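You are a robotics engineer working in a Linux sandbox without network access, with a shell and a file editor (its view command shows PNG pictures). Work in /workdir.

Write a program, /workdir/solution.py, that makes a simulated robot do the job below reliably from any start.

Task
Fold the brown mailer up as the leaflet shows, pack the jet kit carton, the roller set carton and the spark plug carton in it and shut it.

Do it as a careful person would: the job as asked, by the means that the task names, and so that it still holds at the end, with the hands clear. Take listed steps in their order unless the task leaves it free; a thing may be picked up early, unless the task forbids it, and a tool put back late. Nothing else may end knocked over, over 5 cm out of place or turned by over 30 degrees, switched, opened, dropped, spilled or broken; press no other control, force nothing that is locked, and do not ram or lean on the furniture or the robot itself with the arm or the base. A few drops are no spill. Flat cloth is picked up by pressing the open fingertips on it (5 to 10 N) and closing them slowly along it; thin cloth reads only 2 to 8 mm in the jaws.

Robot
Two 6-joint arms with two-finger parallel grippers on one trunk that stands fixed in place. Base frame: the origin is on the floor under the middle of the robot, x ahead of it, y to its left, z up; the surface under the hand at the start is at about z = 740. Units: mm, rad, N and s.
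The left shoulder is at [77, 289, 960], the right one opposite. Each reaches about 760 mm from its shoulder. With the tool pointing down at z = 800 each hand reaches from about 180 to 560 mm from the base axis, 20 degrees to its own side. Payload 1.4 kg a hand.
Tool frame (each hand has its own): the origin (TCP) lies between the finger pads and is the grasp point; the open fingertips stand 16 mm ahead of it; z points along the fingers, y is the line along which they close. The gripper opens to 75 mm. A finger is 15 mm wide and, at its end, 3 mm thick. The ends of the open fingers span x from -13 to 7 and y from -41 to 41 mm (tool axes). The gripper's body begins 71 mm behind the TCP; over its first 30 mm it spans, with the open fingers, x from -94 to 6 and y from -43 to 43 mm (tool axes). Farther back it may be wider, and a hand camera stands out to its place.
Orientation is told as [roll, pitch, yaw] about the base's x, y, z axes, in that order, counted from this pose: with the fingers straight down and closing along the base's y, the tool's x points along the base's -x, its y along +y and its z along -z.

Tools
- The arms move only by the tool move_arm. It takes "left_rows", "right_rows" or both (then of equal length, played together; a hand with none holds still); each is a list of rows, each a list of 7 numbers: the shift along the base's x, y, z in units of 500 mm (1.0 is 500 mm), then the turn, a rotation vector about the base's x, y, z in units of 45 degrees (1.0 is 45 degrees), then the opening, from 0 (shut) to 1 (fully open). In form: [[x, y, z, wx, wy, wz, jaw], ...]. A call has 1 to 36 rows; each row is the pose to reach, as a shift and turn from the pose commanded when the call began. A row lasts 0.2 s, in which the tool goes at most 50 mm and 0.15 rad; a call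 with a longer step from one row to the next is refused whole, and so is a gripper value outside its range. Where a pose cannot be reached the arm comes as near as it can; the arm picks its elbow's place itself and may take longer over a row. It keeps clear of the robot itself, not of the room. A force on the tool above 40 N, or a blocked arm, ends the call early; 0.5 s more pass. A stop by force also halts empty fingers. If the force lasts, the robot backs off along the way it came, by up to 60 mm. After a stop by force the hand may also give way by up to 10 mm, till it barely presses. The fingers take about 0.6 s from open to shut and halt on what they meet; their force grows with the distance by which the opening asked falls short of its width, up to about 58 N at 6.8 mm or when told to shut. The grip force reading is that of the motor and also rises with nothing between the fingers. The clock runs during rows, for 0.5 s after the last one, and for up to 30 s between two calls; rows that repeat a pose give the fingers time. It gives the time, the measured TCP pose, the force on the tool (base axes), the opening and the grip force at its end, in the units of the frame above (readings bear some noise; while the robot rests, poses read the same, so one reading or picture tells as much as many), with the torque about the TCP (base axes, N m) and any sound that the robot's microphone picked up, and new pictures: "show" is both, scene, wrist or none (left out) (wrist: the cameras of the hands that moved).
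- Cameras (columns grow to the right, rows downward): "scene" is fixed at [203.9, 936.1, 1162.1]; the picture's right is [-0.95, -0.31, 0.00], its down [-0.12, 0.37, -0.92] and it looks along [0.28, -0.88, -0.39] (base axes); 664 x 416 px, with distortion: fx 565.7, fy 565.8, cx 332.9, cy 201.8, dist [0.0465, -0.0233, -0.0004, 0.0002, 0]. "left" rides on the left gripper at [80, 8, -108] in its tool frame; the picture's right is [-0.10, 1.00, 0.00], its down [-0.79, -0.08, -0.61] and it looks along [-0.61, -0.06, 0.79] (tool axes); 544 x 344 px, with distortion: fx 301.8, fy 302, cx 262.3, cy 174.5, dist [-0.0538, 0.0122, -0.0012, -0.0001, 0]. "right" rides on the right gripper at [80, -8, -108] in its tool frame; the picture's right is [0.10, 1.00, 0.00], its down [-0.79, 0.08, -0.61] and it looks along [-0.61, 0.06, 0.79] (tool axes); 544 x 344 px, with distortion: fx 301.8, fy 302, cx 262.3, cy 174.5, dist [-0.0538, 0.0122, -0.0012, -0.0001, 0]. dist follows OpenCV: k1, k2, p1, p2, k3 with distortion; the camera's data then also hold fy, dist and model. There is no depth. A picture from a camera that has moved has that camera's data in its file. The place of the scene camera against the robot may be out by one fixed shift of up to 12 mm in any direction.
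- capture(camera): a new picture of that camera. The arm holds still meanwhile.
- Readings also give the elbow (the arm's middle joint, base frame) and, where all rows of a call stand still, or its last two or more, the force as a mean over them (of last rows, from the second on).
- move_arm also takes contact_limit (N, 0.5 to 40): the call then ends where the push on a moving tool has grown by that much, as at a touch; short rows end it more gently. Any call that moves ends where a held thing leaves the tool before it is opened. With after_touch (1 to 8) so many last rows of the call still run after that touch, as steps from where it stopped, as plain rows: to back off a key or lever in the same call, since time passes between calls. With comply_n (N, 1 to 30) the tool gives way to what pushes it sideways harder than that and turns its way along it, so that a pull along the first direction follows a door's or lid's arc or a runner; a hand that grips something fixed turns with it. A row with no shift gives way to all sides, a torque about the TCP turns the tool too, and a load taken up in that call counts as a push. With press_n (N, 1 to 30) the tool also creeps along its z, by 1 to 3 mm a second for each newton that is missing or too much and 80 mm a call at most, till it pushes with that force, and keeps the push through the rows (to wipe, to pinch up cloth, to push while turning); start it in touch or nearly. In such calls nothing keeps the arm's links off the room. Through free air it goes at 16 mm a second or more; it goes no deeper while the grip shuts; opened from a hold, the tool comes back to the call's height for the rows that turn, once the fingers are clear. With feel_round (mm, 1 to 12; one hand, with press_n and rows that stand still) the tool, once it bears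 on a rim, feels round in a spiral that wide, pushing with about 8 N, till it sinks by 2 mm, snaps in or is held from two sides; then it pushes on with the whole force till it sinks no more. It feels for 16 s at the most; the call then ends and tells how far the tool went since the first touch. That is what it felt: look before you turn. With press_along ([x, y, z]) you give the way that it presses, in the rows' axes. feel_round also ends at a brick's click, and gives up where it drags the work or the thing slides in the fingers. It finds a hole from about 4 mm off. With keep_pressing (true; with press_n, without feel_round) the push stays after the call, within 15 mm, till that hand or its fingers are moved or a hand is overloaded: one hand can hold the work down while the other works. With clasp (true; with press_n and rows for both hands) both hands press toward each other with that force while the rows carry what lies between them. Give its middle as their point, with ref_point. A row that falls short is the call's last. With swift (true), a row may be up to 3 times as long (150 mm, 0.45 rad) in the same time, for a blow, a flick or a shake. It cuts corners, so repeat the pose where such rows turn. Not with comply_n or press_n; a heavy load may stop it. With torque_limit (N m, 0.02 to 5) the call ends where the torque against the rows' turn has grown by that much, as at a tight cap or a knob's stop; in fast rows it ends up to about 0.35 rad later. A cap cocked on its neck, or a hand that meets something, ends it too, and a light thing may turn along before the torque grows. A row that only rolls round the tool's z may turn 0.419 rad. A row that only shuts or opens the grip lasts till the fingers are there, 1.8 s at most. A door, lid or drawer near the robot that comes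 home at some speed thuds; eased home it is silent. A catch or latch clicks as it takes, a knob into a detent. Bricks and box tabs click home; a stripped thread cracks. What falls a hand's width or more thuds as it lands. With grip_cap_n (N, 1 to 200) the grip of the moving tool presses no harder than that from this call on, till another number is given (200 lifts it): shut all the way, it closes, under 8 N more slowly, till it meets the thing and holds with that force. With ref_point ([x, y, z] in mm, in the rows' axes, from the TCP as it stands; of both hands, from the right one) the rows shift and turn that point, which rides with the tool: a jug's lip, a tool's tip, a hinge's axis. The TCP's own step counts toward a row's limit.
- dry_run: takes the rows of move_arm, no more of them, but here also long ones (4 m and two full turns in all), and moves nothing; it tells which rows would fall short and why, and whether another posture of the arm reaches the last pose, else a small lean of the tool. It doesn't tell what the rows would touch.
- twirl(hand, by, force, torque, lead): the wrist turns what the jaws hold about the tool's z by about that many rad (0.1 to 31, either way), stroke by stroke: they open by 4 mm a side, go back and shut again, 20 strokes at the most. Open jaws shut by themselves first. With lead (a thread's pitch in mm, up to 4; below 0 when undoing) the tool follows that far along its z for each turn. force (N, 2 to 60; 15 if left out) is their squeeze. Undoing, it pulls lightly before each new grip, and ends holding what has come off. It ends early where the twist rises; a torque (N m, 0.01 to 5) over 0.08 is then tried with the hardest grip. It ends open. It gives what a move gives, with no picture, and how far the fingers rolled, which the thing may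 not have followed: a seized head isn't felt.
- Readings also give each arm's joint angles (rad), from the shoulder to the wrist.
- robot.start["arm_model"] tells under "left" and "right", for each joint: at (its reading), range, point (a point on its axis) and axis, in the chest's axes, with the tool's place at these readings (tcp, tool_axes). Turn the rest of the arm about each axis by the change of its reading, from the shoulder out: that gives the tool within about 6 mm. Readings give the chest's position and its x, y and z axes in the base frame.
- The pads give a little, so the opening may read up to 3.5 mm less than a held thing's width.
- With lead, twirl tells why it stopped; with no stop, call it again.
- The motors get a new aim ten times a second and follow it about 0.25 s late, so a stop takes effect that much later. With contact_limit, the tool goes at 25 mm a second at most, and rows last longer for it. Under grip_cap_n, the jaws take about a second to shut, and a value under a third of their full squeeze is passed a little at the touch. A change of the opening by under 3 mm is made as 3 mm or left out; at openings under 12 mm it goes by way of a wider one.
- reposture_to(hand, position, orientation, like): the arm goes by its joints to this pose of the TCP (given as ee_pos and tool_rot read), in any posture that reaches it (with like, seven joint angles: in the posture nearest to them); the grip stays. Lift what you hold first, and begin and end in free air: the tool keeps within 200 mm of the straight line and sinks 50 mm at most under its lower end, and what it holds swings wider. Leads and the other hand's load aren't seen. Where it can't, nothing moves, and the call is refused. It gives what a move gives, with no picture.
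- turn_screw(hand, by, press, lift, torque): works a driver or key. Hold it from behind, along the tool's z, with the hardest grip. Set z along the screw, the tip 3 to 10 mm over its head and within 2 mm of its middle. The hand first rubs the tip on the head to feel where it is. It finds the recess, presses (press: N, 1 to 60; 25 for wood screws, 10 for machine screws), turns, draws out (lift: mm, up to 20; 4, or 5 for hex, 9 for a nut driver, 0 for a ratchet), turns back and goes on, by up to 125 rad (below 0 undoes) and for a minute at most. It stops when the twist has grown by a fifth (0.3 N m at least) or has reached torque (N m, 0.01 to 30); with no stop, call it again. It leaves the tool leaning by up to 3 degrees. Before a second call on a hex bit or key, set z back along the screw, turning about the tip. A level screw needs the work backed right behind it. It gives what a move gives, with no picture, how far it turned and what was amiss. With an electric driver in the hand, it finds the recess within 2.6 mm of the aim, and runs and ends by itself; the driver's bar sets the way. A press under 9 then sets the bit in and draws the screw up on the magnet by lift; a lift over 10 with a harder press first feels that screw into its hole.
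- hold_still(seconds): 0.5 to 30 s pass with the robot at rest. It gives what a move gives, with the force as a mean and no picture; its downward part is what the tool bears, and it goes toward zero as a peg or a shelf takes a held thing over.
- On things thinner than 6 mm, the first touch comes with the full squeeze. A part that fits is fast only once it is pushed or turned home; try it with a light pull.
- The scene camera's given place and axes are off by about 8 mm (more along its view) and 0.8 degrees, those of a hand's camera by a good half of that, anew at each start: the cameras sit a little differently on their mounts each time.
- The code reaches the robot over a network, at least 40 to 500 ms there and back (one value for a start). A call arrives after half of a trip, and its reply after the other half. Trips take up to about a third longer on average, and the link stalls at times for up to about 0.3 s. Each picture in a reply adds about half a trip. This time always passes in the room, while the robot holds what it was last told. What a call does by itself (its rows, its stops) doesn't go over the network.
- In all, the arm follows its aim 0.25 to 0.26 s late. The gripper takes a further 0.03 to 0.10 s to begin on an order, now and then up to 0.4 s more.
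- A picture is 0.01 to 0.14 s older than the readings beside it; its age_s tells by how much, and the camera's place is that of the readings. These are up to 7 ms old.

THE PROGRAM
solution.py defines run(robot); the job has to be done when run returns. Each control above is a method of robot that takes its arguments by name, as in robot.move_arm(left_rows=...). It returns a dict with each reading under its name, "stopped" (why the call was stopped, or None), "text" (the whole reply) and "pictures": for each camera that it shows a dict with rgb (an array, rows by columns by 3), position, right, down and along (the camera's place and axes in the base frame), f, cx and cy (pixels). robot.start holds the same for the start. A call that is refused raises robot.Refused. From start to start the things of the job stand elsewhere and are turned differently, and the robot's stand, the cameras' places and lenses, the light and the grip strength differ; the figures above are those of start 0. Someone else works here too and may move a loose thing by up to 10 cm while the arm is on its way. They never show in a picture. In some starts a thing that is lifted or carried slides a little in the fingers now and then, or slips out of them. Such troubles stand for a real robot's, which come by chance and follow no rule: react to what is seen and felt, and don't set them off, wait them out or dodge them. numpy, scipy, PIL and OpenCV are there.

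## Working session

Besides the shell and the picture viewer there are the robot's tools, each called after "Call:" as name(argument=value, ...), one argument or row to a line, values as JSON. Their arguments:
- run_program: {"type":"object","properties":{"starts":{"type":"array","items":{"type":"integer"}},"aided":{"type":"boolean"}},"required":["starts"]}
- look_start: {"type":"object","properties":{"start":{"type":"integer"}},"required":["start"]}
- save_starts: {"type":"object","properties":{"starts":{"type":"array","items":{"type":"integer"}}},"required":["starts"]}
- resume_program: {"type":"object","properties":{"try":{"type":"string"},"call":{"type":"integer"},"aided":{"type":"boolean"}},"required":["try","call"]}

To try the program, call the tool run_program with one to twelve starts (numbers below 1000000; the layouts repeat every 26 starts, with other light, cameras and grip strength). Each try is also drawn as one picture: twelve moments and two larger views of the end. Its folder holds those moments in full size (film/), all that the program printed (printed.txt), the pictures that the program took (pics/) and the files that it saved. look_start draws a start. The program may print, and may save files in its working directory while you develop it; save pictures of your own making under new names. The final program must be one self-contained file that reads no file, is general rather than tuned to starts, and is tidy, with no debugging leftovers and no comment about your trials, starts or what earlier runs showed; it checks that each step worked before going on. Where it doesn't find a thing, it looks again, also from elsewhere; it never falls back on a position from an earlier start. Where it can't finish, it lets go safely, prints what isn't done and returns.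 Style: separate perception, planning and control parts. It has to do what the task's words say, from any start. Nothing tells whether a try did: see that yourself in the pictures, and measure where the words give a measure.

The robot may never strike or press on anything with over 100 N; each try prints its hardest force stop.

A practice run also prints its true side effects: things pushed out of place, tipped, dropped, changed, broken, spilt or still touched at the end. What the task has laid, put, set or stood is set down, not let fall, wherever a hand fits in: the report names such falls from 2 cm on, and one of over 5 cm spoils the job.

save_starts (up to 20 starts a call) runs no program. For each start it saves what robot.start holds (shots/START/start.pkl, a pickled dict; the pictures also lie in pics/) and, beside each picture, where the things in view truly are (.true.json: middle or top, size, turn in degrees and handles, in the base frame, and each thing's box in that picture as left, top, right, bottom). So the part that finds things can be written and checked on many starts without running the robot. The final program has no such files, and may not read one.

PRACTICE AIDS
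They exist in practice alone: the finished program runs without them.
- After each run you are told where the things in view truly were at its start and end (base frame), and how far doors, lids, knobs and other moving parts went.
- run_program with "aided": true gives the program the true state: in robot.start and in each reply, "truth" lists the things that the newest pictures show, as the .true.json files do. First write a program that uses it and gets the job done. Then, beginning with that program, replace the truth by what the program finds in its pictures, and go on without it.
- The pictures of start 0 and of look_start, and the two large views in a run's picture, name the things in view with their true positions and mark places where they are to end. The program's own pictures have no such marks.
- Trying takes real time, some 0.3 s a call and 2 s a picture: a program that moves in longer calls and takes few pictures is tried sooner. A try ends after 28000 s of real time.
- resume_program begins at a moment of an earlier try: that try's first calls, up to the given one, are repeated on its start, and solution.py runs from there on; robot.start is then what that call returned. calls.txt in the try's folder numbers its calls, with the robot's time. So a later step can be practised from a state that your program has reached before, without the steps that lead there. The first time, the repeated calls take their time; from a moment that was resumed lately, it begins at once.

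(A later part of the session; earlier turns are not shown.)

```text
truly, parts that move: brown mailer left front ear turns from 90 (shut) to 0 (open) degrees: -0 at the start, -32.9 to 149.5 on the way, 89.5 at the end; brown mailer front wall turns from 90 (shut) to 0 (open) degrees: 0 at the start, 0 to 148.4 on the way, 89.4 at the end; brown mailer left outer wall turns from 90 (shut) to 0 (open) degrees: 0 at the start, 0 to 90.4 on the way, 89.6 at the end; brown mailer left wall top turns from 90 (shut) to 0 (open) degrees: 0 at the start, 0 to 99.7 on the way, 90.3 at the end; brown mailer left inner wall turns from 90 (shut) to 0 (open) degrees: 0 at the start, 0 to 99.7 on the way, 89.1 at the end; brown mailer right front ear turns from 90 (shut) to 0 (open) degrees: -0 at the start, -32.9 to 151.5 on the way, 89.6 at the end; brown mailer left back ear turns from 90 (shut) to 0 (open) degrees: 0 at the start, -1 to 161.5 on the way, 89.6 at the end; brown mailer back wall turns from 90 (shut) to 0 (open) degrees: -0 at the start, -0 to 91.1 on the way, 90.8 at the end
ALL DONE
t 1009.9 calls 493 cpu 49 MB 251

start 199: the program ran to its end; ended at 1037 s after 504 calls; force stops 0; side effects: none; picture: runs/067_start199/film.png
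truly, at the start (base frame, mm): brown mailer middle [382.0, -27.0, 741.0], turned -110.0 degrees; jet kit carton middle [361.0, 304.0, 748.0], turned -107.0 degrees; brown mailer inside top [386.0, -28.0, 743.0], turned -110.0 degrees; roller set carton middle [482.0, -363.0, 749.0], turned -48.0 degrees; spark plug carton middle [316.0, -407.0, 750.0], turned 142.0 degrees; brown mailer right inner wall middle [308.0, -233.0, 741.0], turned to 0.0 degrees (shut 90.0, open 0.0); brown mailer right wall top middle [321.0, -196.0, 741.0], turned to 0.0 degrees (shut 90.0, open 0.0); brown mailer right outer wall middle [335.0, -159.0, 741.0], turned to 0.0 degrees (shut 90.0, open 0.0); brown mailer right back ear middle [430.0, -180.0, 741.0], turned to 0.0 degrees (shut 90.0, open 0.0); brown mailer right front ear middle [248.0, -114.0, 741.0], turned to -0.0 degrees (shut 90.0, open 0.0); brown mailer right lid wing middle [525.0, -205.0, 741.0], turned to 0.0 degrees (shut 90.0, open 0.0); brown mailer left inner wall middle [456.0, 179.0, 741.0], turned to 0.0 degrees (shut 90.0, open 0.0); brown mailer left front ear middle [334.0, 126.0, 741.0], turned to -0.0 degrees (shut 90.0, open 0.0); brown mailer back wall middle [475.0, -60.0, 741.0], turned to -0.0 degrees (shut 90.0, open 0.0); brown mailer front wall middle [290.0, 6.0, 741.0], turned to 0.0 degrees (shut 90.0, open 0.0); brown mailer left wall top middle [443.0, 142.0, 741.0], turned to 0.0 degrees (shut 90.0, open 0.0)
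truly, at the end (base frame, mm): brown mailer right wall top middle [372.0, -103.0, 815.0], turned to 82.1 degrees (shut 90.0, open 0.0); brown mailer left wall top middle [368.0, 98.0, 815.0], turned to 86.7 degrees (shut 90.0, open 0.0); brown mailer right front ear middle [338.0, -103.0, 777.0], turned to 89.6 degrees (shut 90.0, open 0.0); brown mailer right outer wall middle [372.0, -106.0, 778.0], turned to 89.7 degrees (shut 90.0, open 0.0); brown mailer left front ear middle [333.0, 97.0, 777.0], turned to 89.5 degrees (shut 90.0, open 0.0); brown mailer left outer wall middle [367.0, 101.0, 778.0], turned to 89.6 degrees (shut 90.0, open 0.0); brown mailer right inner wall middle [372.0, -99.0, 779.0], turned to 97.3 degrees (shut 90.0, open 0.0); brown mailer right lid wing middle [373.0, -90.0, 785.0], turned to 100.0 degrees (shut 90.0, open 0.0); brown mailer left inner wall middle [368.0, 94.0, 779.0], turned to 92.7 degrees (shut 90.0, open 0.0); brown mailer left lid wing middle [369.0, 86.0, 785.0], turned to 98.6 degrees (shut 90.0, open 0.0); brown mailer lid middle [370.0, -2.0, 812.0], turned to 91.2 degrees (shut 90.0, open 0.0); brown mailer front wall middle [308.0, -4.0, 778.0], turned to 89.3 degrees (shut 90.0, open 0.0); brown mailer tuck flap middle [311.0, -4.0, 777.0], turned to 88.5 degrees (shut 90.0, open 0.0); brown mailer back wall middle [430.0, -1.0, 778.0], turned to 91.0 degrees (shut 90.0, open 0.0)
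truly, parts that move: brown mailer right inner wall turns from 90 (shut) to 0 (open) degrees: 0 at the start, 0 to 109.7 on the way, 97.3 at the end; brown mailer right wall top turns from 90 (shut) to 0 (open) degrees: 0 at the start, 0 to 99.3 on the way, 82.1 at the end; brown mailer right outer wall turns from 90 (shut) to 0 (open) degrees: 0 at the start, 0 to 90.4 on the way, 89.7 at the end; brown mailer right back ear turns from 90 (shut) to 0 (open) degrees: 0 at the start, -0.1 to 162.2 on the way, 89.5 at the end; brown mailer right front ear turns from 90 (shut) to 0 (open) degrees: -0 at the start, -27.9 to 148.6 on the way, 89.6 at the end; brown mailer right lid wing turns from 90 (shut) to 0 (open) degrees: 0 at the start, 0 to 169.4 on the way, 100 at the end; brown mailer left inner wall turns from 90 (shut) to 0 (open) degrees: 0 at the start, 0 to 108 on the way, 92.7 at the end; brown mailer left front ear turns from 90 (shut) to 0 (open) degrees: -0 at the start, -27.9 to 148.2 on the way, 89.5 at the end
ALL DONE
t 1037.1 calls 504 cpu 63 MB 249

start 200: the program ran to its end; ended at 1075 s after 508 calls; force stops 0; side effects: none; picture: runs/067_start200/film.png
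truly, at the start (base frame, mm): brown mailer middle [360.0, 131.0, 741.0], turned -63.0 degrees; jet kit carton middle [396.0, 401.0, 748.0], turned 168.0 degrees; brown mailer inside top [363.0, 133.0, 743.0], turned -63.0 degrees; roller set carton middle [420.0, -262.0, 749.0], turned -119.0 degrees; spark plug carton middle [346.0, -331.0, 750.0], turned -67.0 degrees; brown mailer back wall middle [447.0, 176.0, 741.0], turned to -0.0 degrees (shut 90.0, open 0.0); brown mailer right front ear middle [332.0, -27.0, 741.0], turned to -0.0 degrees (shut 90.0, open 0.0); brown mailer left outer wall middle [296.0, 256.0, 741.0], turned to 0.0 degrees (shut 90.0, open 0.0); brown mailer front wall middle [273.0, 86.0, 741.0], turned to 0.0 degrees (shut 90.0, open 0.0); brown mailer left back ear middle [388.0, 289.0, 741.0], turned to 0.0 degrees (shut 90.0, open 0.0); brown mailer left wall top middle [278.0, 291.0, 741.0], turned to 0.0 degrees (shut 90.0, open 0.0); brown mailer right inner wall middle [459.0, -64.0, 741.0], turned to 0.0 degrees (shut 90.0, open 0.0); brown mailer right wall top middle [442.0, -29.0, 741.0], turned to 0.0 degrees (shut 90.0, open 0.0); brown mailer right outer wall middle [424.0, 6.0, 741.0], turned to 0.0 degrees (shut 90.0, open 0.0); brown mailer right back ear middle [504.0, 61.0, 741.0], turned to 0.0 degrees (shut 90.0, open 0.0); brown mailer lid middle [533.0, 219.0, 741.0], turned to -0.0 degrees (shut 90.0, open 0.0)
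truly, at the end (base frame, mm): brown mailer middle [369.0, 2.0, 741.0], turned -88.0 degrees; brown mailer left wall top middle [366.0, 102.0, 815.0], turned to 84.6 degrees (shut 90.0, open 0.0); brown mailer right wall top middle [373.0, -98.0, 815.0], turned to 83.3 degrees (shut 90.0, open 0.0); brown mailer right front ear middle [339.0, -99.0, 777.0], turned to 89.6 degrees (shut 90.0, open 0.0); brown mailer left front ear middle [332.0, 101.0, 777.0], turned to 89.6 degrees (shut 90.0, open 0.0); brown mailer left outer wall middle [366.0, 106.0, 778.0], turned to 89.7 degrees (shut 90.0, open 0.0); brown mailer right outer wall middle [373.0, -101.0, 778.0], turned to 89.7 degrees (shut 90.0, open 0.0); brown mailer left inner wall middle [366.0, 99.0, 779.0], turned to 94.8 degrees (shut 90.0, open 0.0); brown mailer right inner wall middle [373.0, -94.0, 779.0], turned to 96.1 degrees (shut 90.0, open 0.0); brown mailer left lid wing middle [368.0, 91.0, 785.0], turned to 97.7 degrees (shut 90.0, open 0.0); brown mailer right lid wing middle [374.0, -85.0, 785.0], turned to 99.0 degrees (shut 90.0, open 0.0); brown mailer lid middle [370.0, 2.0, 812.0], turned to 91.4 degrees (shut 90.0, open 0.0); brown mailer front wall middle [308.0, 0.0, 778.0], turned to 89.4 degrees (shut 90.0, open 0.0); brown mailer tuck flap middle [311.0, 0.0, 777.0], turned to 88.2 degrees (shut 90.0, open 0.0); brown mailer back wall middle [430.0, 5.0, 778.0], turned to 90.8 degrees (shut 90.0, open 0.0)
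truly, parts that move: brown mailer back wall turns from 90 (shut) to 0 (open) degrees: -0 at the start, -0 to 91.1 on the way, 90.8 at the end; brown mailer right front ear turns from 90 (shut) to 0 (open) degrees: -0 at the start, -30.4 to 149.5 on the way, 89.6 at the end; brown mailer left outer wall turns from 90 (shut) to 0 (open) degrees: 0 at the start, 0 to 90.3 on the way, 89.7 at the end; brown mailer front wall turns from 90 (shut) to 0 (open) degrees: 0 at the start, 0 to 147.7 on the way, 89.4 at the end; brown mailer left back ear turns from 90 (shut) to 0 (open) degrees: 0 at the start, -0.3 to 162.3 on the way, 89.6 at the end; brown mailer left wall top turns from 90 (shut) to 0 (open) degrees: 0 at the start, 0 to 99.7 on the way, 84.6 at the end; brown mailer right inner wall turns from 90 (shut) to 0 (open) degrees: 0 at the start, 0 to 109 on the way, 96.1 at the end; brown mailer right wall top turns from 90 (shut) to 0 (open) degrees: 0 at the start, 0 to 99.4 on the way, 83.3 at the end
ALL DONE
t 1074.9 calls 508 cpu 50 MB 252

start 201: the program ran to its end; ended at 1009 s after 492 calls; force stops 0; side effects: none; picture: runs/067_start201/film.png
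truly, at the start (base frame, mm): brown mailer middle [411.0, 5.0, 741.0], turned -116.0 degrees; jet kit carton middle [367.0, 418.0, 748.0], turned 32.0 degrees; brown mailer inside top [415.0, 4.0, 743.0], turned -116.0 degrees; roller set carton middle [513.0, -265.0, 749.0], turned -37.0 degrees; spark plug carton middle [420.0, -312.0, 750.0], turned -68.0 degrees; brown mailer front wall middle [323.0, 48.0, 741.0], turned to 0.0 degrees (shut 90.0, open 0.0); brown mailer left front ear middle [380.0, 163.0, 741.0], turned to -0.0 degrees (shut 90.0, open 0.0); brown mailer left outer wall middle [473.0, 131.0, 741.0], turned to 0.0 degrees (shut 90.0, open 0.0); brown mailer left wall top middle [490.0, 167.0, 741.0], turned to 0.0 degrees (shut 90.0, open 0.0); brown mailer right wall top middle [332.0, -156.0, 741.0], turned to 0.0 degrees (shut 90.0, open 0.0); brown mailer right outer wall middle [350.0, -120.0, 741.0], turned to 0.0 degrees (shut 90.0, open 0.0); brown mailer right front ear middle [268.0, -67.0, 741.0], turned to -0.0 degrees (shut 90.0, open 0.0); brown mailer right inner wall middle [315.0, -191.0, 741.0], turned to 0.0 degrees (shut 90.0, open 0.0); brown mailer left inner wall middle [508.0, 202.0, 741.0], turned to 0.0 degrees (shut 90.0, open 0.0); brown mailer right back ear middle [442.0, -152.0, 741.0], turned to 0.0 degrees (shut 90.0, open 0.0); brown mailer back wall middle [499.0, -38.0, 741.0], turned to -0.0 degrees (shut 90.0, open 0.0)
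truly, at the end (base frame, mm): brown mailer right wall top middle [370.0, -102.0, 815.0], turned to 82.1 degrees (shut 90.0, open 0.0); brown mailer left wall top middle [365.0, 98.0, 815.0], turned to 84.9 degrees (shut 90.0, open 0.0); brown mailer left front ear middle [331.0, 97.0, 777.0], turned to 89.6 degrees (shut 90.0, open 0.0); brown mailer left outer wall middle [365.0, 101.0, 778.0], turned to 89.7 degrees (shut 90.0, open 0.0); brown mailer right outer wall middle [370.0, -105.0, 778.0], turned to 89.7 degrees (shut 90.0, open 0.0); brown mailer right inner wall middle [370.0, -98.0, 779.0], turned to 97.3 degrees (shut 90.0, open 0.0); brown mailer left inner wall middle [365.0, 94.0, 779.0], turned to 94.5 degrees (shut 90.0, open 0.0); brown mailer left lid wing middle [367.0, 86.0, 785.0], turned to 98.7 degrees (shut 90.0, open 0.0); brown mailer right lid wing middle [371.0, -89.0, 785.0], turned to 99.5 degrees (shut 90.0, open 0.0); brown mailer lid middle [368.0, -2.0, 812.0], turned to 91.2 degrees (shut 90.0, open 0.0); brown mailer front wall middle [306.0, -3.0, 778.0], turned to 89.3 degrees (shut 90.0, open 0.0); brown mailer tuck flap middle [309.0, -3.0, 777.0], turned to 88.5 degrees (shut 90.0, open 0.0); brown mailer back wall middle [428.0, -1.0, 778.0], turned to 91.0 degrees (shut 90.0, open 0.0)
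truly, parts that move: brown mailer front wall turns from 90 (shut) to 0 (open) degrees: 0 at the start, 0 to 147.1 on the way, 89.3 at the end; brown mailer left front ear turns from 90 (shut) to 0 (open) degrees: -0 at the start, -27.9 to 150.3 on the way, 89.6 at the end; brown mailer left outer wall turns from 90 (shut) to 0 (open) degrees: 0 at the start, 0 to 90.4 on the way, 89.7 at the end; brown mailer left wall top turns from 90 (shut) to 0 (open) degrees: 0 at the start, 0 to 99.6 on the way, 84.9 at the end; brown mailer right wall top turns from 90 (shut) to 0 (open) degrees: 0 at the start, 0 to 99.3 on the way, 82.1 at the end; brown mailer right outer wall turns from 90 (shut) to 0 (open) degrees: 0 at the start, 0 to 90.3 on the way, 89.7 at the end; brown mailer right front ear turns from 90 (shut) to 0 (open) degrees: -0 at the start, -27.9 to 153.4 on the way, 89.6 at the end; brown mailer right inner wall turns from 90 (shut) to 0 (open) degrees: 0 at the start, 0 to 109.7 on the way, 97.3 at the end
ALL DONE
t 1009.2 calls 492 cpu 47 MB 251

start 202: the program ran to its end; ended at 1176 s after 497 calls; force stops 0; side effects: none; picture: runs/067_start202/film.png
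truly, at the start (base frame, mm): brown mailer middle [341.0, -22.0, 741.0], turned -76.0 degrees; jet kit carton middle [339.0, 283.0, 748.0], turned -114.0 degrees; brown mailer inside top [344.0, -21.0, 743.0], turned -76.0 degrees; roller set carton middle [414.0, -410.0, 749.0], turned 117.0 degrees; spark plug carton middle [322.0, -420.0, 750.0], turned -60.0 degrees; brown mailer left front ear middle [217.0, 79.0, 741.0], turned to -0.0 degrees (shut 90.0, open 0.0); brown mailer front wall middle [246.0, -45.0, 741.0], turned to 0.0 degrees (shut 90.0, open 0.0); brown mailer left outer wall middle [308.0, 114.0, 741.0], turned to 0.0 degrees (shut 90.0, open 0.0); brown mailer left wall top middle [298.0, 153.0, 741.0], turned to 0.0 degrees (shut 90.0, open 0.0); brown mailer left inner wall middle [289.0, 191.0, 741.0], turned to 0.0 degrees (shut 90.0, open 0.0); brown mailer right inner wall middle [392.0, -235.0, 741.0], turned to 0.0 degrees (shut 90.0, open 0.0); brown mailer right wall top middle [383.0, -197.0, 741.0], turned to 0.0 degrees (shut 90.0, open 0.0); brown mailer right front ear middle [276.0, -169.0, 741.0], turned to -0.0 degrees (shut 90.0, open 0.0); brown mailer left back ear middle [405.0, 125.0, 741.0], turned to 0.0 degrees (shut 90.0, open 0.0); brown mailer right outer wall middle [373.0, -158.0, 741.0], turned to 0.0 degrees (shut 90.0, open 0.0); brown mailer back wall middle [436.0, 1.0, 741.0], turned to -0.0 degrees (shut 90.0, open 0.0)
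truly, at the end (base frame, mm): brown mailer left wall top middle [370.0, 100.0, 815.0], turned to 84.5 degrees (shut 90.0, open 0.0); brown mailer right wall top middle [377.0, -100.0, 815.0], turned to 81.6 degrees (shut 90.0, open 0.0); brown mailer right front ear middle [343.0, -101.0, 777.0], turned to 89.6 degrees (shut 90.0, open 0.0); brown mailer left front ear middle [336.0, 99.0, 777.0], turned to 89.7 degrees (shut 90.0, open 0.0); brown mailer left outer wall middle [370.0, 103.0, 778.0], turned to 89.7 degrees (shut 90.0, open 0.0); brown mailer right outer wall middle [377.0, -104.0, 778.0], turned to 89.7 degrees (shut 90.0, open 0.0); brown mailer left inner wall middle [371.0, 96.0, 779.0], turned to 94.9 degrees (shut 90.0, open 0.0); brown mailer left lid wing middle [372.0, 88.0, 785.0], turned to 97.3 degrees (shut 90.0, open 0.0); brown mailer right inner wall middle [377.0, -96.0, 780.0], turned to 97.8 degrees (shut 90.0, open 0.0); brown mailer right lid wing middle [378.0, -87.0, 785.0], turned to 100.6 degrees (shut 90.0, open 0.0); brown mailer lid middle [374.0, 0.0, 812.0], turned to 91.2 degrees (shut 90.0, open 0.0); brown mailer front wall middle [312.0, -2.0, 778.0], turned to 89.3 degrees (shut 90.0, open 0.0); brown mailer tuck flap middle [315.0, -2.0, 777.0], turned to 88.5 degrees (shut 90.0, open 0.0); brown mailer back wall middle [434.0, 2.0, 778.0], turned to 91.0 degrees (shut 90.0, open 0.0)
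truly, parts that move: brown mailer left front ear turns from 90 (shut) to 0 (open) degrees: -0 at the start, -27.9 to 152.3 on the way, 89.7 at the end; brown mailer front wall turns from 90 (shut) to 0 (open) degrees: 0 at the start, 0 to 147.2 on the way, 89.3 at the end; brown mailer left outer wall turns from 90 (shut) to 0 (open) degrees: 0 at the start, 0 to 90.4 on the way, 89.7 at the end; brown mailer left wall top turns from 90 (shut) to 0 (open) degrees: 0 at the start, 0 to 99.6 on the way, 84.5 at the end; brown mailer left inner wall turns from 90 (shut) to 0 (open) degrees: 0 at the start, 0 to 109.6 on the way, 94.9 at the end; brown mailer right inner wall turns from 90 (shut) to 0 (open) degrees: 0 at the start, 0 to 99.5 on the way, 97.8 at the end; brown mailer right wall top turns from 90 (shut) to 0 (open) degrees: 0 at the start, 0 to 99.3 on the way, 81.6 at the end; brown mailer right front ear turns from 90 (shut) to 0 (open) degrees: -0 at the start, -27.9 to 150.4 on the way, 89.6 at the end
ALL DONE
t 1175.5 calls 497 cpu 55 MB 249

start 203: the program ran to its end; ended at 1088 s after 507 calls; force stops 0; side effects: none; picture: runs/067_start203/film.png
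truly, at the start (base frame, mm): brown mailer middle [416.0, 46.0, 741.0], turned -74.0 degrees; jet kit carton middle [377.0, 391.0, 748.0], turned 42.0 degrees; brown mailer inside top [420.0, 47.0, 743.0], turned -74.0 degrees; roller set carton middle [571.0, -247.0, 749.0], turned -146.0 degrees; spark plug carton middle [367.0, -341.0, 750.0], turned -85.0 degrees; brown mailer left front ear middle [288.0, 141.0, 741.0], turned to -0.0 degrees (shut 90.0, open 0.0); brown mailer front wall middle [322.0, 18.0, 741.0], turned to 0.0 degrees (shut 90.0, open 0.0); brown mailer left outer wall middle [377.0, 180.0, 741.0], turned to 0.0 degrees (shut 90.0, open 0.0); brown mailer left wall top middle [366.0, 219.0, 741.0], turned to 0.0 degrees (shut 90.0, open 0.0); brown mailer left inner wall middle [355.0, 256.0, 741.0], turned to 0.0 degrees (shut 90.0, open 0.0); brown mailer right front ear middle [359.0, -104.0, 741.0], turned to -0.0 degrees (shut 90.0, open 0.0); brown mailer left back ear middle [473.0, 196.0, 741.0], turned to 0.0 degrees (shut 90.0, open 0.0); brown mailer back wall middle [510.0, 74.0, 741.0], turned to -0.0 degrees (shut 90.0, open 0.0); brown mailer right outer wall middle [456.0, -88.0, 741.0], turned to 0.0 degrees (shut 90.0, open 0.0); brown mailer right wall top middle [467.0, -127.0, 741.0], turned to 0.0 degrees (shut 90.0, open 0.0); brown mailer right inner wall middle [478.0, -164.0, 741.0], turned to 0.0 degrees (shut 90.0, open 0.0)
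truly, at the end (base frame, mm): brown mailer left wall top middle [371.0, 101.0, 815.0], turned to 86.3 degrees (shut 90.0, open 0.0); brown mailer right wall top middle [375.0, -100.0, 815.0], turned to 82.9 degrees (shut 90.0, open 0.0); brown mailer left front ear middle [336.0, 100.0, 777.0], turned to 89.7 degrees (shut 90.0, open 0.0); brown mailer left outer wall middle [370.0, 104.0, 778.0], turned to 89.6 degrees (shut 90.0, open 0.0); brown mailer left inner wall middle [371.0, 97.0, 779.0], turned to 93.1 degrees (shut 90.0, open 0.0); brown mailer right outer wall middle [375.0, -103.0, 778.0], turned to 89.7 degrees (shut 90.0, open 0.0); brown mailer left lid wing middle [372.0, 88.0, 785.0], turned to 99.8 degrees (shut 90.0, open 0.0); brown mailer right inner wall middle [375.0, -96.0, 779.0], turned to 96.5 degrees (shut 90.0, open 0.0); brown mailer right lid wing middle [376.0, -87.0, 785.0], turned to 98.1 degrees (shut 90.0, open 0.0); brown mailer lid middle [373.0, 1.0, 812.0], turned to 91.2 degrees (shut 90.0, open 0.0); brown mailer front wall middle [311.0, -1.0, 778.0], turned to 89.3 degrees (shut 90.0, open 0.0); brown mailer tuck flap middle [314.0, -1.0, 777.0], turned to 88.5 degrees (shut 90.0, open 0.0); brown mailer back wall middle [433.0, 2.0, 778.0], turned to 91.0 degrees (shut 90.0, open 0.0)
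truly, parts that move: brown mailer left front ear turns from 90 (shut) to 0 (open) degrees: -0 at the start, -27.9 to 153 on the way, 89.7 at the end; brown mailer front wall turns from 90 (shut) to 0 (open) degrees: 0 at the start, 0 to 147.2 on the way, 89.3 at the end; brown mailer left outer wall turns from 90 (shut) to 0 (open) degrees: 0 at the start, 0 to 90.4 on the way, 89.6 at the end; brown mailer left wall top turns from 90 (shut) to 0 (open) degrees: 0 at the start, 0 to 99.4 on the way, 86.3 at the end; brown mailer left inner wall turns from 90 (shut) to 0 (open) degrees: 0 at the start, 0 to 103.3 on the way, 93.1 at the end; brown mailer right front ear turns from 90 (shut) to 0 (open) degrees: -0 at the start, -27.9 to 149.2 on the way, 89.6 at the end; brown mailer left back ear turns from 90 (shut) to 0 (open) degrees: 0 at the start, 0 to 159.8 on the way, 89.6 at the end; brown mailer back wall turns from 90 (shut) to 0 (open) degrees: -0 at the start, -0 to 91.1 on the way, 91 at the end
ALL DONE
t 1088.3 calls 507 cpu 47 MB 251

start 207: the program ran to its end; ended at 1184 s after 515 calls; force stops 1, the hardest at 44 N; side effects: none; picture: runs/067_start207/film.png
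truly, at the start (base frame, mm): brown mailer middle [388.0, 20.0, 741.0], turned -56.0 degrees; jet kit carton middle [411.0, 354.0, 748.0], turned -129.0 degrees; brown mailer inside top [392.0, 22.0, 743.0], turned -56.0 degrees; roller set carton middle [492.0, -318.0, 749.0], turned 99.0 degrees; spark plug carton middle [342.0, -380.0, 750.0], turned -114.0 degrees; brown mailer left front ear middle [237.0, 72.0, 741.0], turned to -0.0 degrees (shut 90.0, open 0.0); brown mailer right front ear middle [379.0, -140.0, 741.0], turned to -0.0 degrees (shut 90.0, open 0.0); brown mailer left outer wall middle [310.0, 136.0, 741.0], turned to 0.0 degrees (shut 90.0, open 0.0); brown mailer left wall top middle [288.0, 169.0, 741.0], turned to 0.0 degrees (shut 90.0, open 0.0); brown mailer front wall middle [307.0, -34.0, 741.0], turned to 0.0 degrees (shut 90.0, open 0.0); brown mailer left inner wall middle [266.0, 202.0, 741.0], turned to 0.0 degrees (shut 90.0, open 0.0); brown mailer right outer wall middle [466.0, -96.0, 741.0], turned to 0.0 degrees (shut 90.0, open 0.0); brown mailer left back ear middle [397.0, 180.0, 741.0], turned to 0.0 degrees (shut 90.0, open 0.0); brown mailer right wall top middle [489.0, -129.0, 741.0], turned to 0.0 degrees (shut 90.0, open 0.0); brown mailer right inner wall middle [511.0, -162.0, 741.0], turned to 0.0 degrees (shut 90.0, open 0.0); brown mailer back wall middle [470.0, 75.0, 741.0], turned to -0.0 degrees (shut 90.0, open 0.0)
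truly, at the end (base frame, mm): brown mailer left wall top middle [375.0, 99.0, 815.0], turned to 82.1 degrees (shut 90.0, open 0.0); brown mailer right wall top middle [379.0, -101.0, 815.0], turned to 82.1 degrees (shut 90.0, open 0.0); brown mailer left front ear middle [341.0, 98.0, 777.0], turned to 89.9 degrees (shut 90.0, open 0.0); brown mailer left outer wall middle [375.0, 103.0, 778.0], turned to 89.7 degrees (shut 90.0, open 0.0); brown mailer right outer wall middle [379.0, -104.0, 778.0], turned to 89.7 degrees (shut 90.0, open 0.0); brown mailer left inner wall middle [375.0, 95.0, 779.0], turned to 97.2 degrees (shut 90.0, open 0.0); brown mailer right inner wall middle [379.0, -97.0, 779.0], turned to 97.3 degrees (shut 90.0, open 0.0); brown mailer left lid wing middle [376.0, 87.0, 785.0], turned to 98.5 degrees (shut 90.0, open 0.0); brown mailer right lid wing middle [380.0, -89.0, 785.0], turned to 99.0 degrees (shut 90.0, open 0.0); brown mailer lid middle [377.0, -1.0, 812.0], turned to 91.4 degrees (shut 90.0, open 0.0); brown mailer front wall middle [315.0, -2.0, 778.0], turned to 89.4 degrees (shut 90.0, open 0.0); brown mailer tuck flap middle [318.0, -2.0, 777.0], turned to 88.3 degrees (shut 90.0, open 0.0); brown mailer back wall middle [438.0, 0.0, 778.0], turned to 90.8 degrees (shut 90.0, open 0.0)
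truly, parts that move: brown mailer left front ear turns from 90 (shut) to 0 (open) degrees: -0 at the start, -27.9 to 155.5 on the way, 89.9 at the end; brown mailer right front ear turns from 90 (shut) to 0 (open) degrees: -0 at the start, -27.9 to 149.1 on the way, 89.6 at the end; brown mailer left outer wall turns from 90 (shut) to 0 (open) degrees: 0 at the start, 0 to 90.4 on the way, 89.7 at the end; brown mailer left wall top turns from 90 (shut) to 0 (open) degrees: 0 at the start, 0 to 99.6 on the way, 82.1 at the end; brown mailer front wall turns from 90 (shut) to 0 (open) degrees: 0 at the start, 0 to 147.1 on the way, 89.4 at the end; brown mailer left inner wall turns from 90 (shut) to 0 (open) degrees: 0 at the start, 0 to 110.7 on the way, 97.2 at the end; brown mailer right outer wall turns from 90 (shut) to 0 (open) degrees: 0 at the start, 0 to 90.3 on the way, 89.7 at the end; brown mailer left back ear turns from 90 (shut) to 0 (open) degrees: 0 at the start, -1 to 163.1 on the way, 89.6 at the end
ALL DONE
t 1183.5 calls 515 cpu 54 MB 249

start 187: the program ran to its end; ended at 1149 s after 561 calls; force stops 0; side effects: none; picture: runs/067_start187/film.png
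truly, at the start (base frame, mm): brown mailer middle [421.0, -209.0, 741.0], turned -156.0 degrees; jet kit carton middle [600.0, 39.0, 748.0], turned 42.0 degrees; brown mailer inside top [423.0, -213.0, 743.0], turned -156.0 degrees; roller set carton middle [296.0, -501.0, 749.0], turned 129.0 degrees; spark plug carton middle [143.0, -460.0, 750.0], turned 156.0 degrees; brown mailer front wall middle [382.0, -120.0, 741.0], turned to 0.0 degrees (shut 90.0, open 0.0); brown mailer right front ear middle [266.0, -173.0, 741.0], turned to -0.0 degrees (shut 90.0, open 0.0); brown mailer right back ear middle [344.0, -349.0, 741.0], turned to 0.0 degrees (shut 90.0, open 0.0); brown mailer right wall top middle [257.0, -282.0, 741.0], turned to 0.0 degrees (shut 90.0, open 0.0); brown mailer right inner wall middle [221.0, -298.0, 741.0], turned to 0.0 degrees (shut 90.0, open 0.0); brown mailer right outer wall middle [293.0, -266.0, 741.0], turned to 0.0 degrees (shut 90.0, open 0.0); brown mailer right lid wing middle [391.0, -436.0, 741.0], turned to 0.0 degrees (shut 90.0, open 0.0); brown mailer left front ear middle [499.0, -69.0, 741.0], turned to -0.0 degrees (shut 90.0, open 0.0); brown mailer back wall middle [461.0, -299.0, 741.0], turned to -0.0 degrees (shut 90.0, open 0.0); brown mailer lid middle [500.0, -387.0, 741.0], turned to -0.0 degrees (shut 90.0, open 0.0); brown mailer left outer wall middle [549.0, -153.0, 741.0], turned to 0.0 degrees (shut 90.0, open 0.0)
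truly, at the end (base frame, mm): brown mailer middle [397.0, -62.0, 741.0], turned -85.0 degrees; brown mailer right wall top middle [405.0, -162.0, 815.0], turned to 83.3 degrees (shut 90.0, open 0.0); brown mailer right front ear middle [371.0, -164.0, 777.0], turned to 89.6 degrees (shut 90.0, open 0.0); brown mailer right outer wall middle [406.0, -165.0, 778.0], turned to 89.7 degrees (shut 90.0, open 0.0); brown mailer right lid wing middle [406.0, -150.0, 785.0], turned to 97.2 degrees (shut 90.0, open 0.0); brown mailer right inner wall middle [405.0, -158.0, 779.0], turned to 96.1 degrees (shut 90.0, open 0.0); brown mailer lid middle [397.0, -62.0, 812.0], turned to 91.2 degrees (shut 90.0, open 0.0); brown mailer front wall middle [335.0, -67.0, 778.0], turned to 89.3 degrees (shut 90.0, open 0.0); brown mailer tuck flap middle [338.0, -67.0, 777.0], turned to 88.5 degrees (shut 90.0, open 0.0); brown mailer left wall top middle [388.0, 38.0, 815.0], turned to 82.4 degrees (shut 90.0, open 0.0); brown mailer left front ear middle [354.0, 35.0, 777.0], turned to 89.6 degrees (shut 90.0, open 0.0); brown mailer left outer wall middle [388.0, 41.0, 778.0], turned to 89.7 degrees (shut 90.0, open 0.0); brown mailer left inner wall middle [388.0, 34.0, 779.0], turned to 97.0 degrees (shut 90.0, open 0.0); brown mailer left lid wing middle [390.0, 27.0, 785.0], turned to 97.4 degrees (shut 90.0, open 0.0); brown mailer back wall middle [457.0, -56.0, 778.0], turned to 91.0 degrees (shut 90.0, open 0.0)
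truly, parts that move: brown mailer front wall turns from 90 (shut) to 0 (open) degrees: 0 at the start, 0 to 147 on the way, 89.3 at the end; brown mailer right front ear turns from 90 (shut) to 0 (open) degrees: -0 at the start, -27.9 to 149.7 on the way, 89.6 at the end; brown mailer right back ear turns from 90 (shut) to 0 (open) degrees: 0 at the start, -0.4 to 159.8 on the way, 89.6 at the end; brown mailer right wall top turns from 90 (shut) to 0 (open) degrees: 0 at the start, 0 to 99.1 on the way, 83.3 at the end; brown mailer right inner wall turns from 90 (shut) to 0 (open) degrees: 0 at the start, 0 to 109.8 on the way, 96.1 at the end; brown mailer right outer wall turns from 90 (shut) to 0 (open) degrees: 0 at the start, 0 to 90.4 on the way, 89.7 at the end; brown mailer right lid wing turns from 90 (shut) to 0 (open) degrees: 0 at the start, 0 to 164.9 on the way, 97.2 at the end; brown mailer left front ear turns from 90 (shut) to 0 (open) degrees: -0 at the start, -27.9 to 149.3 on the way, 89.6 at the end
ALL DONE
t 1149.3 calls 561 cpu 125 MB 252

start 205: the program ran to its end; ended at 1286 s after 552 calls; force stops 1, the hardest at 40 N; side effects: none; picture: runs/067_start205/film.png
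truly, at the start (base frame, mm): brown mailer middle [267.0, 151.0, 741.0], turned -48.0 degrees; jet kit carton middle [84.0, 501.0, 748.0], turned 167.0 degrees; brown mailer inside top [270.0, 154.0, 743.0], turned -48.0 degrees; roller set carton middle [547.0, -18.0, 749.0], turned -172.0 degrees; spark plug carton middle [407.0, -140.0, 750.0], turned -13.0 degrees; brown mailer right front ear middle [282.0, -8.0, 741.0], turned to -0.0 degrees (shut 90.0, open 0.0); brown mailer left back ear middle [253.0, 311.0, 741.0], turned to 0.0 degrees (shut 90.0, open 0.0); brown mailer right outer wall middle [361.0, 48.0, 741.0], turned to 0.0 degrees (shut 90.0, open 0.0); brown mailer left lid wing middle [331.0, 371.0, 741.0], turned to 0.0 degrees (shut 90.0, open 0.0); brown mailer left outer wall middle [173.0, 255.0, 741.0], turned to 0.0 degrees (shut 90.0, open 0.0); brown mailer front wall middle [195.0, 86.0, 741.0], turned to 0.0 degrees (shut 90.0, open 0.0); brown mailer right wall top middle [388.0, 18.0, 741.0], turned to 0.0 degrees (shut 90.0, open 0.0); brown mailer back wall middle [340.0, 217.0, 741.0], turned to -0.0 degrees (shut 90.0, open 0.0); brown mailer left wall top middle [146.0, 284.0, 741.0], turned to 0.0 degrees (shut 90.0, open 0.0); brown mailer right inner wall middle [415.0, -11.0, 741.0], turned to 0.0 degrees (shut 90.0, open 0.0); brown mailer left inner wall middle [120.0, 313.0, 741.0], turned to 0.0 degrees (shut 90.0, open 0.0)
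truly, at the end (base frame, mm): brown mailer middle [356.0, -2.0, 741.0], turned -90.0 degrees; jet kit carton middle [357.0, 55.0, 751.0], turned -3.0 degrees; brown mailer inside top [360.0, -2.0, 743.0], turned -90.0 degrees; roller set carton middle [359.0, -52.0, 752.0], turned -179.0 degrees; spark plug carton middle [362.0, -1.0, 753.0], turned -1.0 degrees; brown mailer right lid wing middle [426.0, -121.0, 874.0], turned to -0.0 degrees (shut 90.0, open 0.0); brown mailer left wall top middle [355.0, 98.0, 815.0], turned to 83.8 degrees (shut 90.0, open 0.0); brown mailer left lid wing middle [399.0, 86.0, 878.0], turned to 97.9 degrees (shut 90.0, open 0.0); brown mailer left inner wall middle [355.0, 94.0, 779.0], turned to 95.6 degrees (shut 90.0, open 0.0); brown mailer left outer wall middle [355.0, 102.0, 778.0], turned to 89.7 degrees (shut 90.0, open 0.0); brown mailer front wall middle [294.0, -2.0, 778.0], turned to 90.0 degrees (shut 90.0, open 0.0); brown mailer right wall top middle [356.0, -102.0, 815.0], turned to 82.3 degrees (shut 90.0, open 0.0); brown mailer tuck flap middle [408.0, -2.0, 951.0], turned to 66.1 degrees (shut 90.0, open 0.0); brown mailer lid middle [426.0, -2.0, 874.0], turned to -8.9 degrees (shut 90.0, open 0.0); brown mailer right outer wall middle [356.0, -106.0, 778.0], turned to 89.7 degrees (shut 90.0, open 0.0); brown mailer right inner wall middle [356.0, -98.0, 779.0], turned to 97.1 degrees (shut 90.0, open 0.0)
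truly, parts that move: brown mailer right front ear turns from 90 (shut) to 0 (open) degrees: -0 at the start, -27.9 to 148.4 on the way, 89.6 at the end; brown mailer left back ear turns from 90 (shut) to 0 (open) degrees: 0 at the start, 0 to 165 on the way, 89.6 at the end; brown mailer right outer wall turns from 90 (shut) to 0 (open) degrees: 0 at the start, 0 to 90.3 on the way, 89.7 at the end; brown mailer left lid wing turns from 90 (shut) to 0 (open) degrees: 0 at the start, 0 to 165.9 on the way, 97.9 at the end; brown mailer left outer wall turns from 90 (shut) to 0 (open) degrees: 0 at the start, 0 to 90.3 on the way, 89.7 at the end; brown mailer front wall turns from 90 (shut) to 0 (open) degrees: 0 at the start, 0 to 147.1 on the way, 90 at the end; brown mailer right wall top turns from 90 (shut) to 0 (open) degrees: 0 at the start, 0 to 99.2 on the way, 82.3 at the end; brown mailer back wall turns from 90 (shut) to 0 (open) degrees: -0 at the start, -0 to 91.3 on the way, 90 at the end
TROUBLE 15 fold the right wing stopped in row 5 (right hand): the arm was blocked; the commanded pose is now the measured one
t 1286.1 calls 552 cpu 131 MB 246

start 192: the program ran to its end; ended at 1241 s after 564 calls; force stops 0; side effects: none; picture: runs/067_start192/film.png
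truly, at the start (base frame, mm): brown mailer middle [470.0, -240.0, 741.0], turned -174.0 degrees; jet kit carton middle [655.0, -77.0, 748.0], turned 132.0 degrees; brown mailer inside top [470.0, -244.0, 743.0], turned -174.0 degrees; roller set carton middle [276.0, -589.0, 749.0], turned -102.0 degrees; spark plug carton middle [60.0, -501.0, 750.0], turned -164.0 degrees; brown mailer right front ear middle [333.0, -157.0, 741.0], turned to -0.0 degrees (shut 90.0, open 0.0); brown mailer right inner wall middle [252.0, -263.0, 741.0], turned to 0.0 degrees (shut 90.0, open 0.0); brown mailer right wall top middle [291.0, -259.0, 741.0], turned to 0.0 degrees (shut 90.0, open 0.0); brown mailer front wall middle [460.0, -143.0, 741.0], turned to 0.0 degrees (shut 90.0, open 0.0); brown mailer right outer wall middle [331.0, -255.0, 741.0], turned to 0.0 degrees (shut 90.0, open 0.0); brown mailer right back ear middle [353.0, -350.0, 741.0], turned to 0.0 degrees (shut 90.0, open 0.0); brown mailer right lid wing middle [371.0, -446.0, 741.0], turned to 0.0 degrees (shut 90.0, open 0.0); brown mailer back wall middle [480.0, -338.0, 741.0], turned to -0.0 degrees (shut 90.0, open 0.0); brown mailer left front ear middle [587.0, -131.0, 741.0], turned to -0.0 degrees (shut 90.0, open 0.0); brown mailer lid middle [490.0, -434.0, 741.0], turned to -0.0 degrees (shut 90.0, open 0.0); brown mailer tuck flap middle [499.0, -526.0, 741.0], turned to -0.0 degrees (shut 90.0, open 0.0)
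truly, at the end (base frame, mm): brown mailer right wall top middle [402.0, -195.0, 815.0], turned to 81.2 degrees (shut 90.0, open 0.0); brown mailer right front ear middle [367.0, -195.0, 777.0], turned to 89.6 degrees (shut 90.0, open 0.0); brown mailer right outer wall middle [402.0, -198.0, 778.0], turned to 89.7 degrees (shut 90.0, open 0.0); brown mailer right lid wing middle [403.0, -183.0, 785.0], turned to 96.5 degrees (shut 90.0, open 0.0); brown mailer right inner wall middle [402.0, -191.0, 780.0], turned to 98.2 degrees (shut 90.0, open 0.0); brown mailer lid middle [402.0, -94.0, 812.0], turned to 91.2 degrees (shut 90.0, open 0.0); brown mailer front wall middle [339.0, -95.0, 778.0], turned to 89.3 degrees (shut 90.0, open 0.0); brown mailer tuck flap middle [342.0, -95.0, 777.0], turned to 88.5 degrees (shut 90.0, open 0.0); brown mailer back wall middle [462.0, -94.0, 778.0], turned to 91.0 degrees (shut 90.0, open 0.0); brown mailer left wall top middle [401.0, 6.0, 815.0], turned to 80.6 degrees (shut 90.0, open 0.0); brown mailer left front ear middle [367.0, 6.0, 777.0], turned to 89.6 degrees (shut 90.0, open 0.0); brown mailer left lid wing middle [402.0, -6.0, 785.0], turned to 97.2 degrees (shut 90.0, open 0.0); brown mailer left outer wall middle [401.0, 9.0, 778.0], turned to 89.7 degrees (shut 90.0, open 0.0); brown mailer left inner wall middle [401.0, 2.0, 780.0], turned to 98.8 degrees (shut 90.0, open 0.0)
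truly, parts that move: brown mailer right front ear turns from 90 (shut) to 0 (open) degrees: -0 at the start, -30.8 to 150.7 on the way, 89.6 at the end; brown mailer right inner wall turns from 90 (shut) to 0 (open) degrees: 0 at the start, 0 to 110.6 on the way, 98.2 at the end; brown mailer right wall top turns from 90 (shut) to 0 (open) degrees: 0 at the start, 0 to 99.3 on the way, 81.2 at the end; brown mailer front wall turns from 90 (shut) to 0 (open) degrees: 0 at the start, 0 to 147.8 on the way, 89.3 at the end; brown mailer right outer wall turns from 90 (shut) to 0 (open) degrees: 0 at the start, 0 to 90.3 on the way, 89.7 at the end; brown mailer right back ear turns from 90 (shut) to 0 (open) degrees: 0 at the start, 0 to 164.6 on the way, 89.6 at the end; brown mailer right lid wing turns from 90 (shut) to 0 (open) degrees: 0 at the start, 0 to 162.8 on the way, 96.5 at the end; brown mailer back wall turns from 90 (shut) to 0 (open) degrees: -0 at the start, -0 to 91.1 on the way, 91 at the end
ALL DONE
t 1241.2 calls 564 cpu 58 MB 251
```

```bash
cd /workdir; for r in runs/067_*; do echo $r $(grep -c RETRY $r/detail.txt); grep "RETRY\|^ >" $r/detail.txt | grep -v "left the tool\|heard" | cut -c1-150 | uniq | head -8; done
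```

```text
runs/067_start187 3
RETRY no finger gets under the left side wall
RETRY the roller set carton has moved
runs/067_start192 0
 > 461 crease_wing:2235 the right forearm leant on something, up to 4 N
runs/067_start193 0
runs/067_start194 0
runs/067_start197 0
runs/067_start199 2
RETRY the hand missed the jet kit carton
RETRY the jet kit carton has moved
runs/067_start200 0
runs/067_start201 0
 > 34 calibrate:1618 the right forearm leant on something, up to 6 N
 > 36 calibrate:1618 the right forearm leant on something, up to 5 N
runs/067_start202 1
RETRY the jet kit carton has moved
runs/067_start203 0
runs/067_start205 6
 > 56 views_from:1577 left hand out of reach, : row 18 (row 18: the arm would meet the robot's body; short by 9.0 mm and 0.105 rad)
 > 470 crease_wing:2232 the right forearm leant on something, up to 30 N
 > 470 crease_wing:2232 stopped in row 5 (right hand): the arm was blocked; the commanded pose is now the measured one
RETRY stopped in row 5 (right hand): the arm was blocked; the commanded pose is now the measured one
 > 474 withdraw:1507 the right forearm leant on something, up to 30 N
 > 475 views_from:1577 the right forearm leant on something, up to 32 N
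 > 475 views_from:1577 hardest press of base, trunk or arm so far: 32 N
 > 475 views_from:1577 stopped in row 4 (right hand): the arm was blocked; the commanded pose is now the measured one
runs/067_start207 1
 > 316 roll_side_wall:2028 stopped in row 2 (left hand): the force on the tool passed its limit at 44 N (the readings are from after the stop); the co
RETRY stopped in row 2 (left hand): the force on the tool passed its limit at 44 N (the readings are from after the stop); the commanded pose is now t
```

```bash
cd /workdir && sed -n '/# 15/,$p' runs/067_start205/detail.txt | cut -c1-170 | head -24; cat t20.py; python3 t20.py 067_start205 466 476 right; ls runs/067_start205/film | tail -5
```

```text
# 15 fold the right wing call 454 t None
agreement 0.82
 look 465 (357 -2 -0.7 t4) fw90 bw90 l-4 t66 lfe90 lbe90 low90 lwt83 liw97 lw100 rfe90 rbe90 row90 rwt83 riw97 rw2
   err [-1.9 -0.2 -0.3] t4 l+6
 > 470 crease_wing:2232 the right forearm leant on something, up to 30 N
 > 470 crease_wing:2232 stopped in row 5 (right hand): the arm was blocked; the commanded pose is now the measured one
RETRY stopped in row 5 (right hand): the arm was blocked; the commanded pose is now the measured one
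 > 474 withdraw:1507 the right forearm leant on something, up to 30 N
 > 475 views_from:1577 the right forearm leant on something, up to 32 N
 > 475 views_from:1577 hardest press of base, trunk or arm so far: 32 N
 > 475 views_from:1577 stopped in row 4 (right hand): the arm was blocked; the commanded pose is now the measured one
RETRY stopped in row 4 (right hand): the arm was blocked; the commanded pose is now the measured one
 > 476 withdraw:1501 hardest press of base, trunk or arm so far: 32 N
 > 477 withdraw:1501 hardest press of base, trunk or arm so far: 32 N
 > 478 views_from:1577 hardest press of base, trunk or arm so far: 32 N
agreement 0.85
 look 481 (352 -1 -0.1 t3) fw90 bw90 l-5 t66 lfe90 lbe90 low90 lwt83 liw97 lw100 rfe90 rbe90 row90 rwt83 riw97 rw2
   err [-0.4  0.6 -0.1] t3 l+5
 > 482 grip_front_wall:2148 hardest press of base, trunk or arm so far: 32 N
 > 483 grip_front_wall:2149 hardest press of base, trunk or arm so far: 32 N
 > 484 grip_front_wall:2150 hardest press of base, trunk or arm so far: 32 N
 > 485 slide_box:1732 hardest press of base, trunk or arm so far: 32 N
 > 486 slide_box:1735 hardest press of base, trunk or arm so far: 32 N
 > 487 release_front_wall:2153 hardest press of base, trunk or arm so far: 32 N
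from tools import *
r,a,b,h=sys.argv[1:5]; L=log(runs(r)[0]); A=L['arms'][h]
for m in L['moves']:
    if int(a)<=m['call']<=int(b):
        g,t=m['goal'][h],m['true'][h]; q=A.joints(m['r']); P=A.chain(q)[2]
        print(m['call'],m['at'],g[0].round(),(g[0]-t[0]).round(),'z',t[1][:,2].round(2),'x',t[1][:,0].round(2),'wrist',P[4].round(),'elbow',P[2].round(),'tc %.0f'%A.trunk_clearance(q))
466 grip_front_wall:2148 [ 289. -113. 1011.] [ 2.  0. -3.] z [ 0.2  0.2 -1. ] x [-0.8 -0.5 -0.3] wrist [ 313. -101. 1212.] elbow [  73. -288. 1222.] tc 89
467 grip_front_wall:2149 [ 289. -113. 1011.] [ 2.  0. -3.] z [ 0.2  0.2 -1. ] x [-0.8 -0.5 -0.3] wrist [ 313. -101. 1212.] elbow [  73. -288. 1222.] tc 89
468 grip_front_wall:2150 [ 289. -113. 1011.] [ 2.  0. -3.] z [ 0.2  0.2 -1. ] x [-0.8 -0.5 -0.3] wrist [ 313. -101. 1212.] elbow [  73. -288. 1222.] tc 89
469 crease_wing:2231 [ 345. -201.  880.] [ 1. -1. -2.] z [-0.2  0.6 -0.8] x [-0.2  0.7  0.7] wrist [ 419. -355.  977.] elbow [ 196. -323. 1194.] tc 148
470 crease_wing:2232 [ 413. -192.  874.] [0. 0. 0.] z [-0.2  0.6 -0.8] x [-0.2  0.7  0.7] wrist [ 488. -345.  970.] elbow [ 247. -321. 1161.] tc 171
471 withdraw:1501 [ 413. -192.  874.] [0. 0. 0.] z [-0.2  0.6 -0.8] x [-0.2  0.7  0.7] wrist [ 488. -345.  970.] elbow [ 247. -321. 1161.] tc 171
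472 withdraw:1501 [ 413. -192.  874.] [0. 0. 0.] z [-0.2  0.6 -0.8] x [-0.2  0.7  0.7] wrist [ 488. -345.  970.] elbow [ 247. -321. 1161.] tc 171
473 withdraw:1507 [ 413. -192.  874.] [0. 0. 0.] z [-0.2  0.6 -0.8] x [-0.2  0.7  0.7] wrist [ 488. -345.  970.] elbow [ 247. -321. 1161.] tc 171
474 withdraw:1507 [ 424. -237.  926.] [ 40. -36.   5.] z [-0.3  0.7 -0.7] x [-0.1  0.7  0.7] wrist [ 485. -353.  994.] elbow [ 254. -326. 1154.] tc 143
475 views_from:1577 [ 377. -204.  926.] [0. 0. 0.] z [-0.3  0.6 -0.7] x [-0.2  0.7  0.7] wrist [ 484. -347. 1007.] elbow [ 248. -322. 1160.] tc 135
476 withdraw:1501 [ 377. -204.  926.] [-2.  0.  0.] z [-0.3  0.6 -0.7] x [-0.2  0.7  0.7] wrist [ 486. -348. 1008.] elbow [ 248. -322. 1160.] tc 136
07_738s.png
08_860s.png
09_1013s.png
10_1185s.png
11_1286s.png
```

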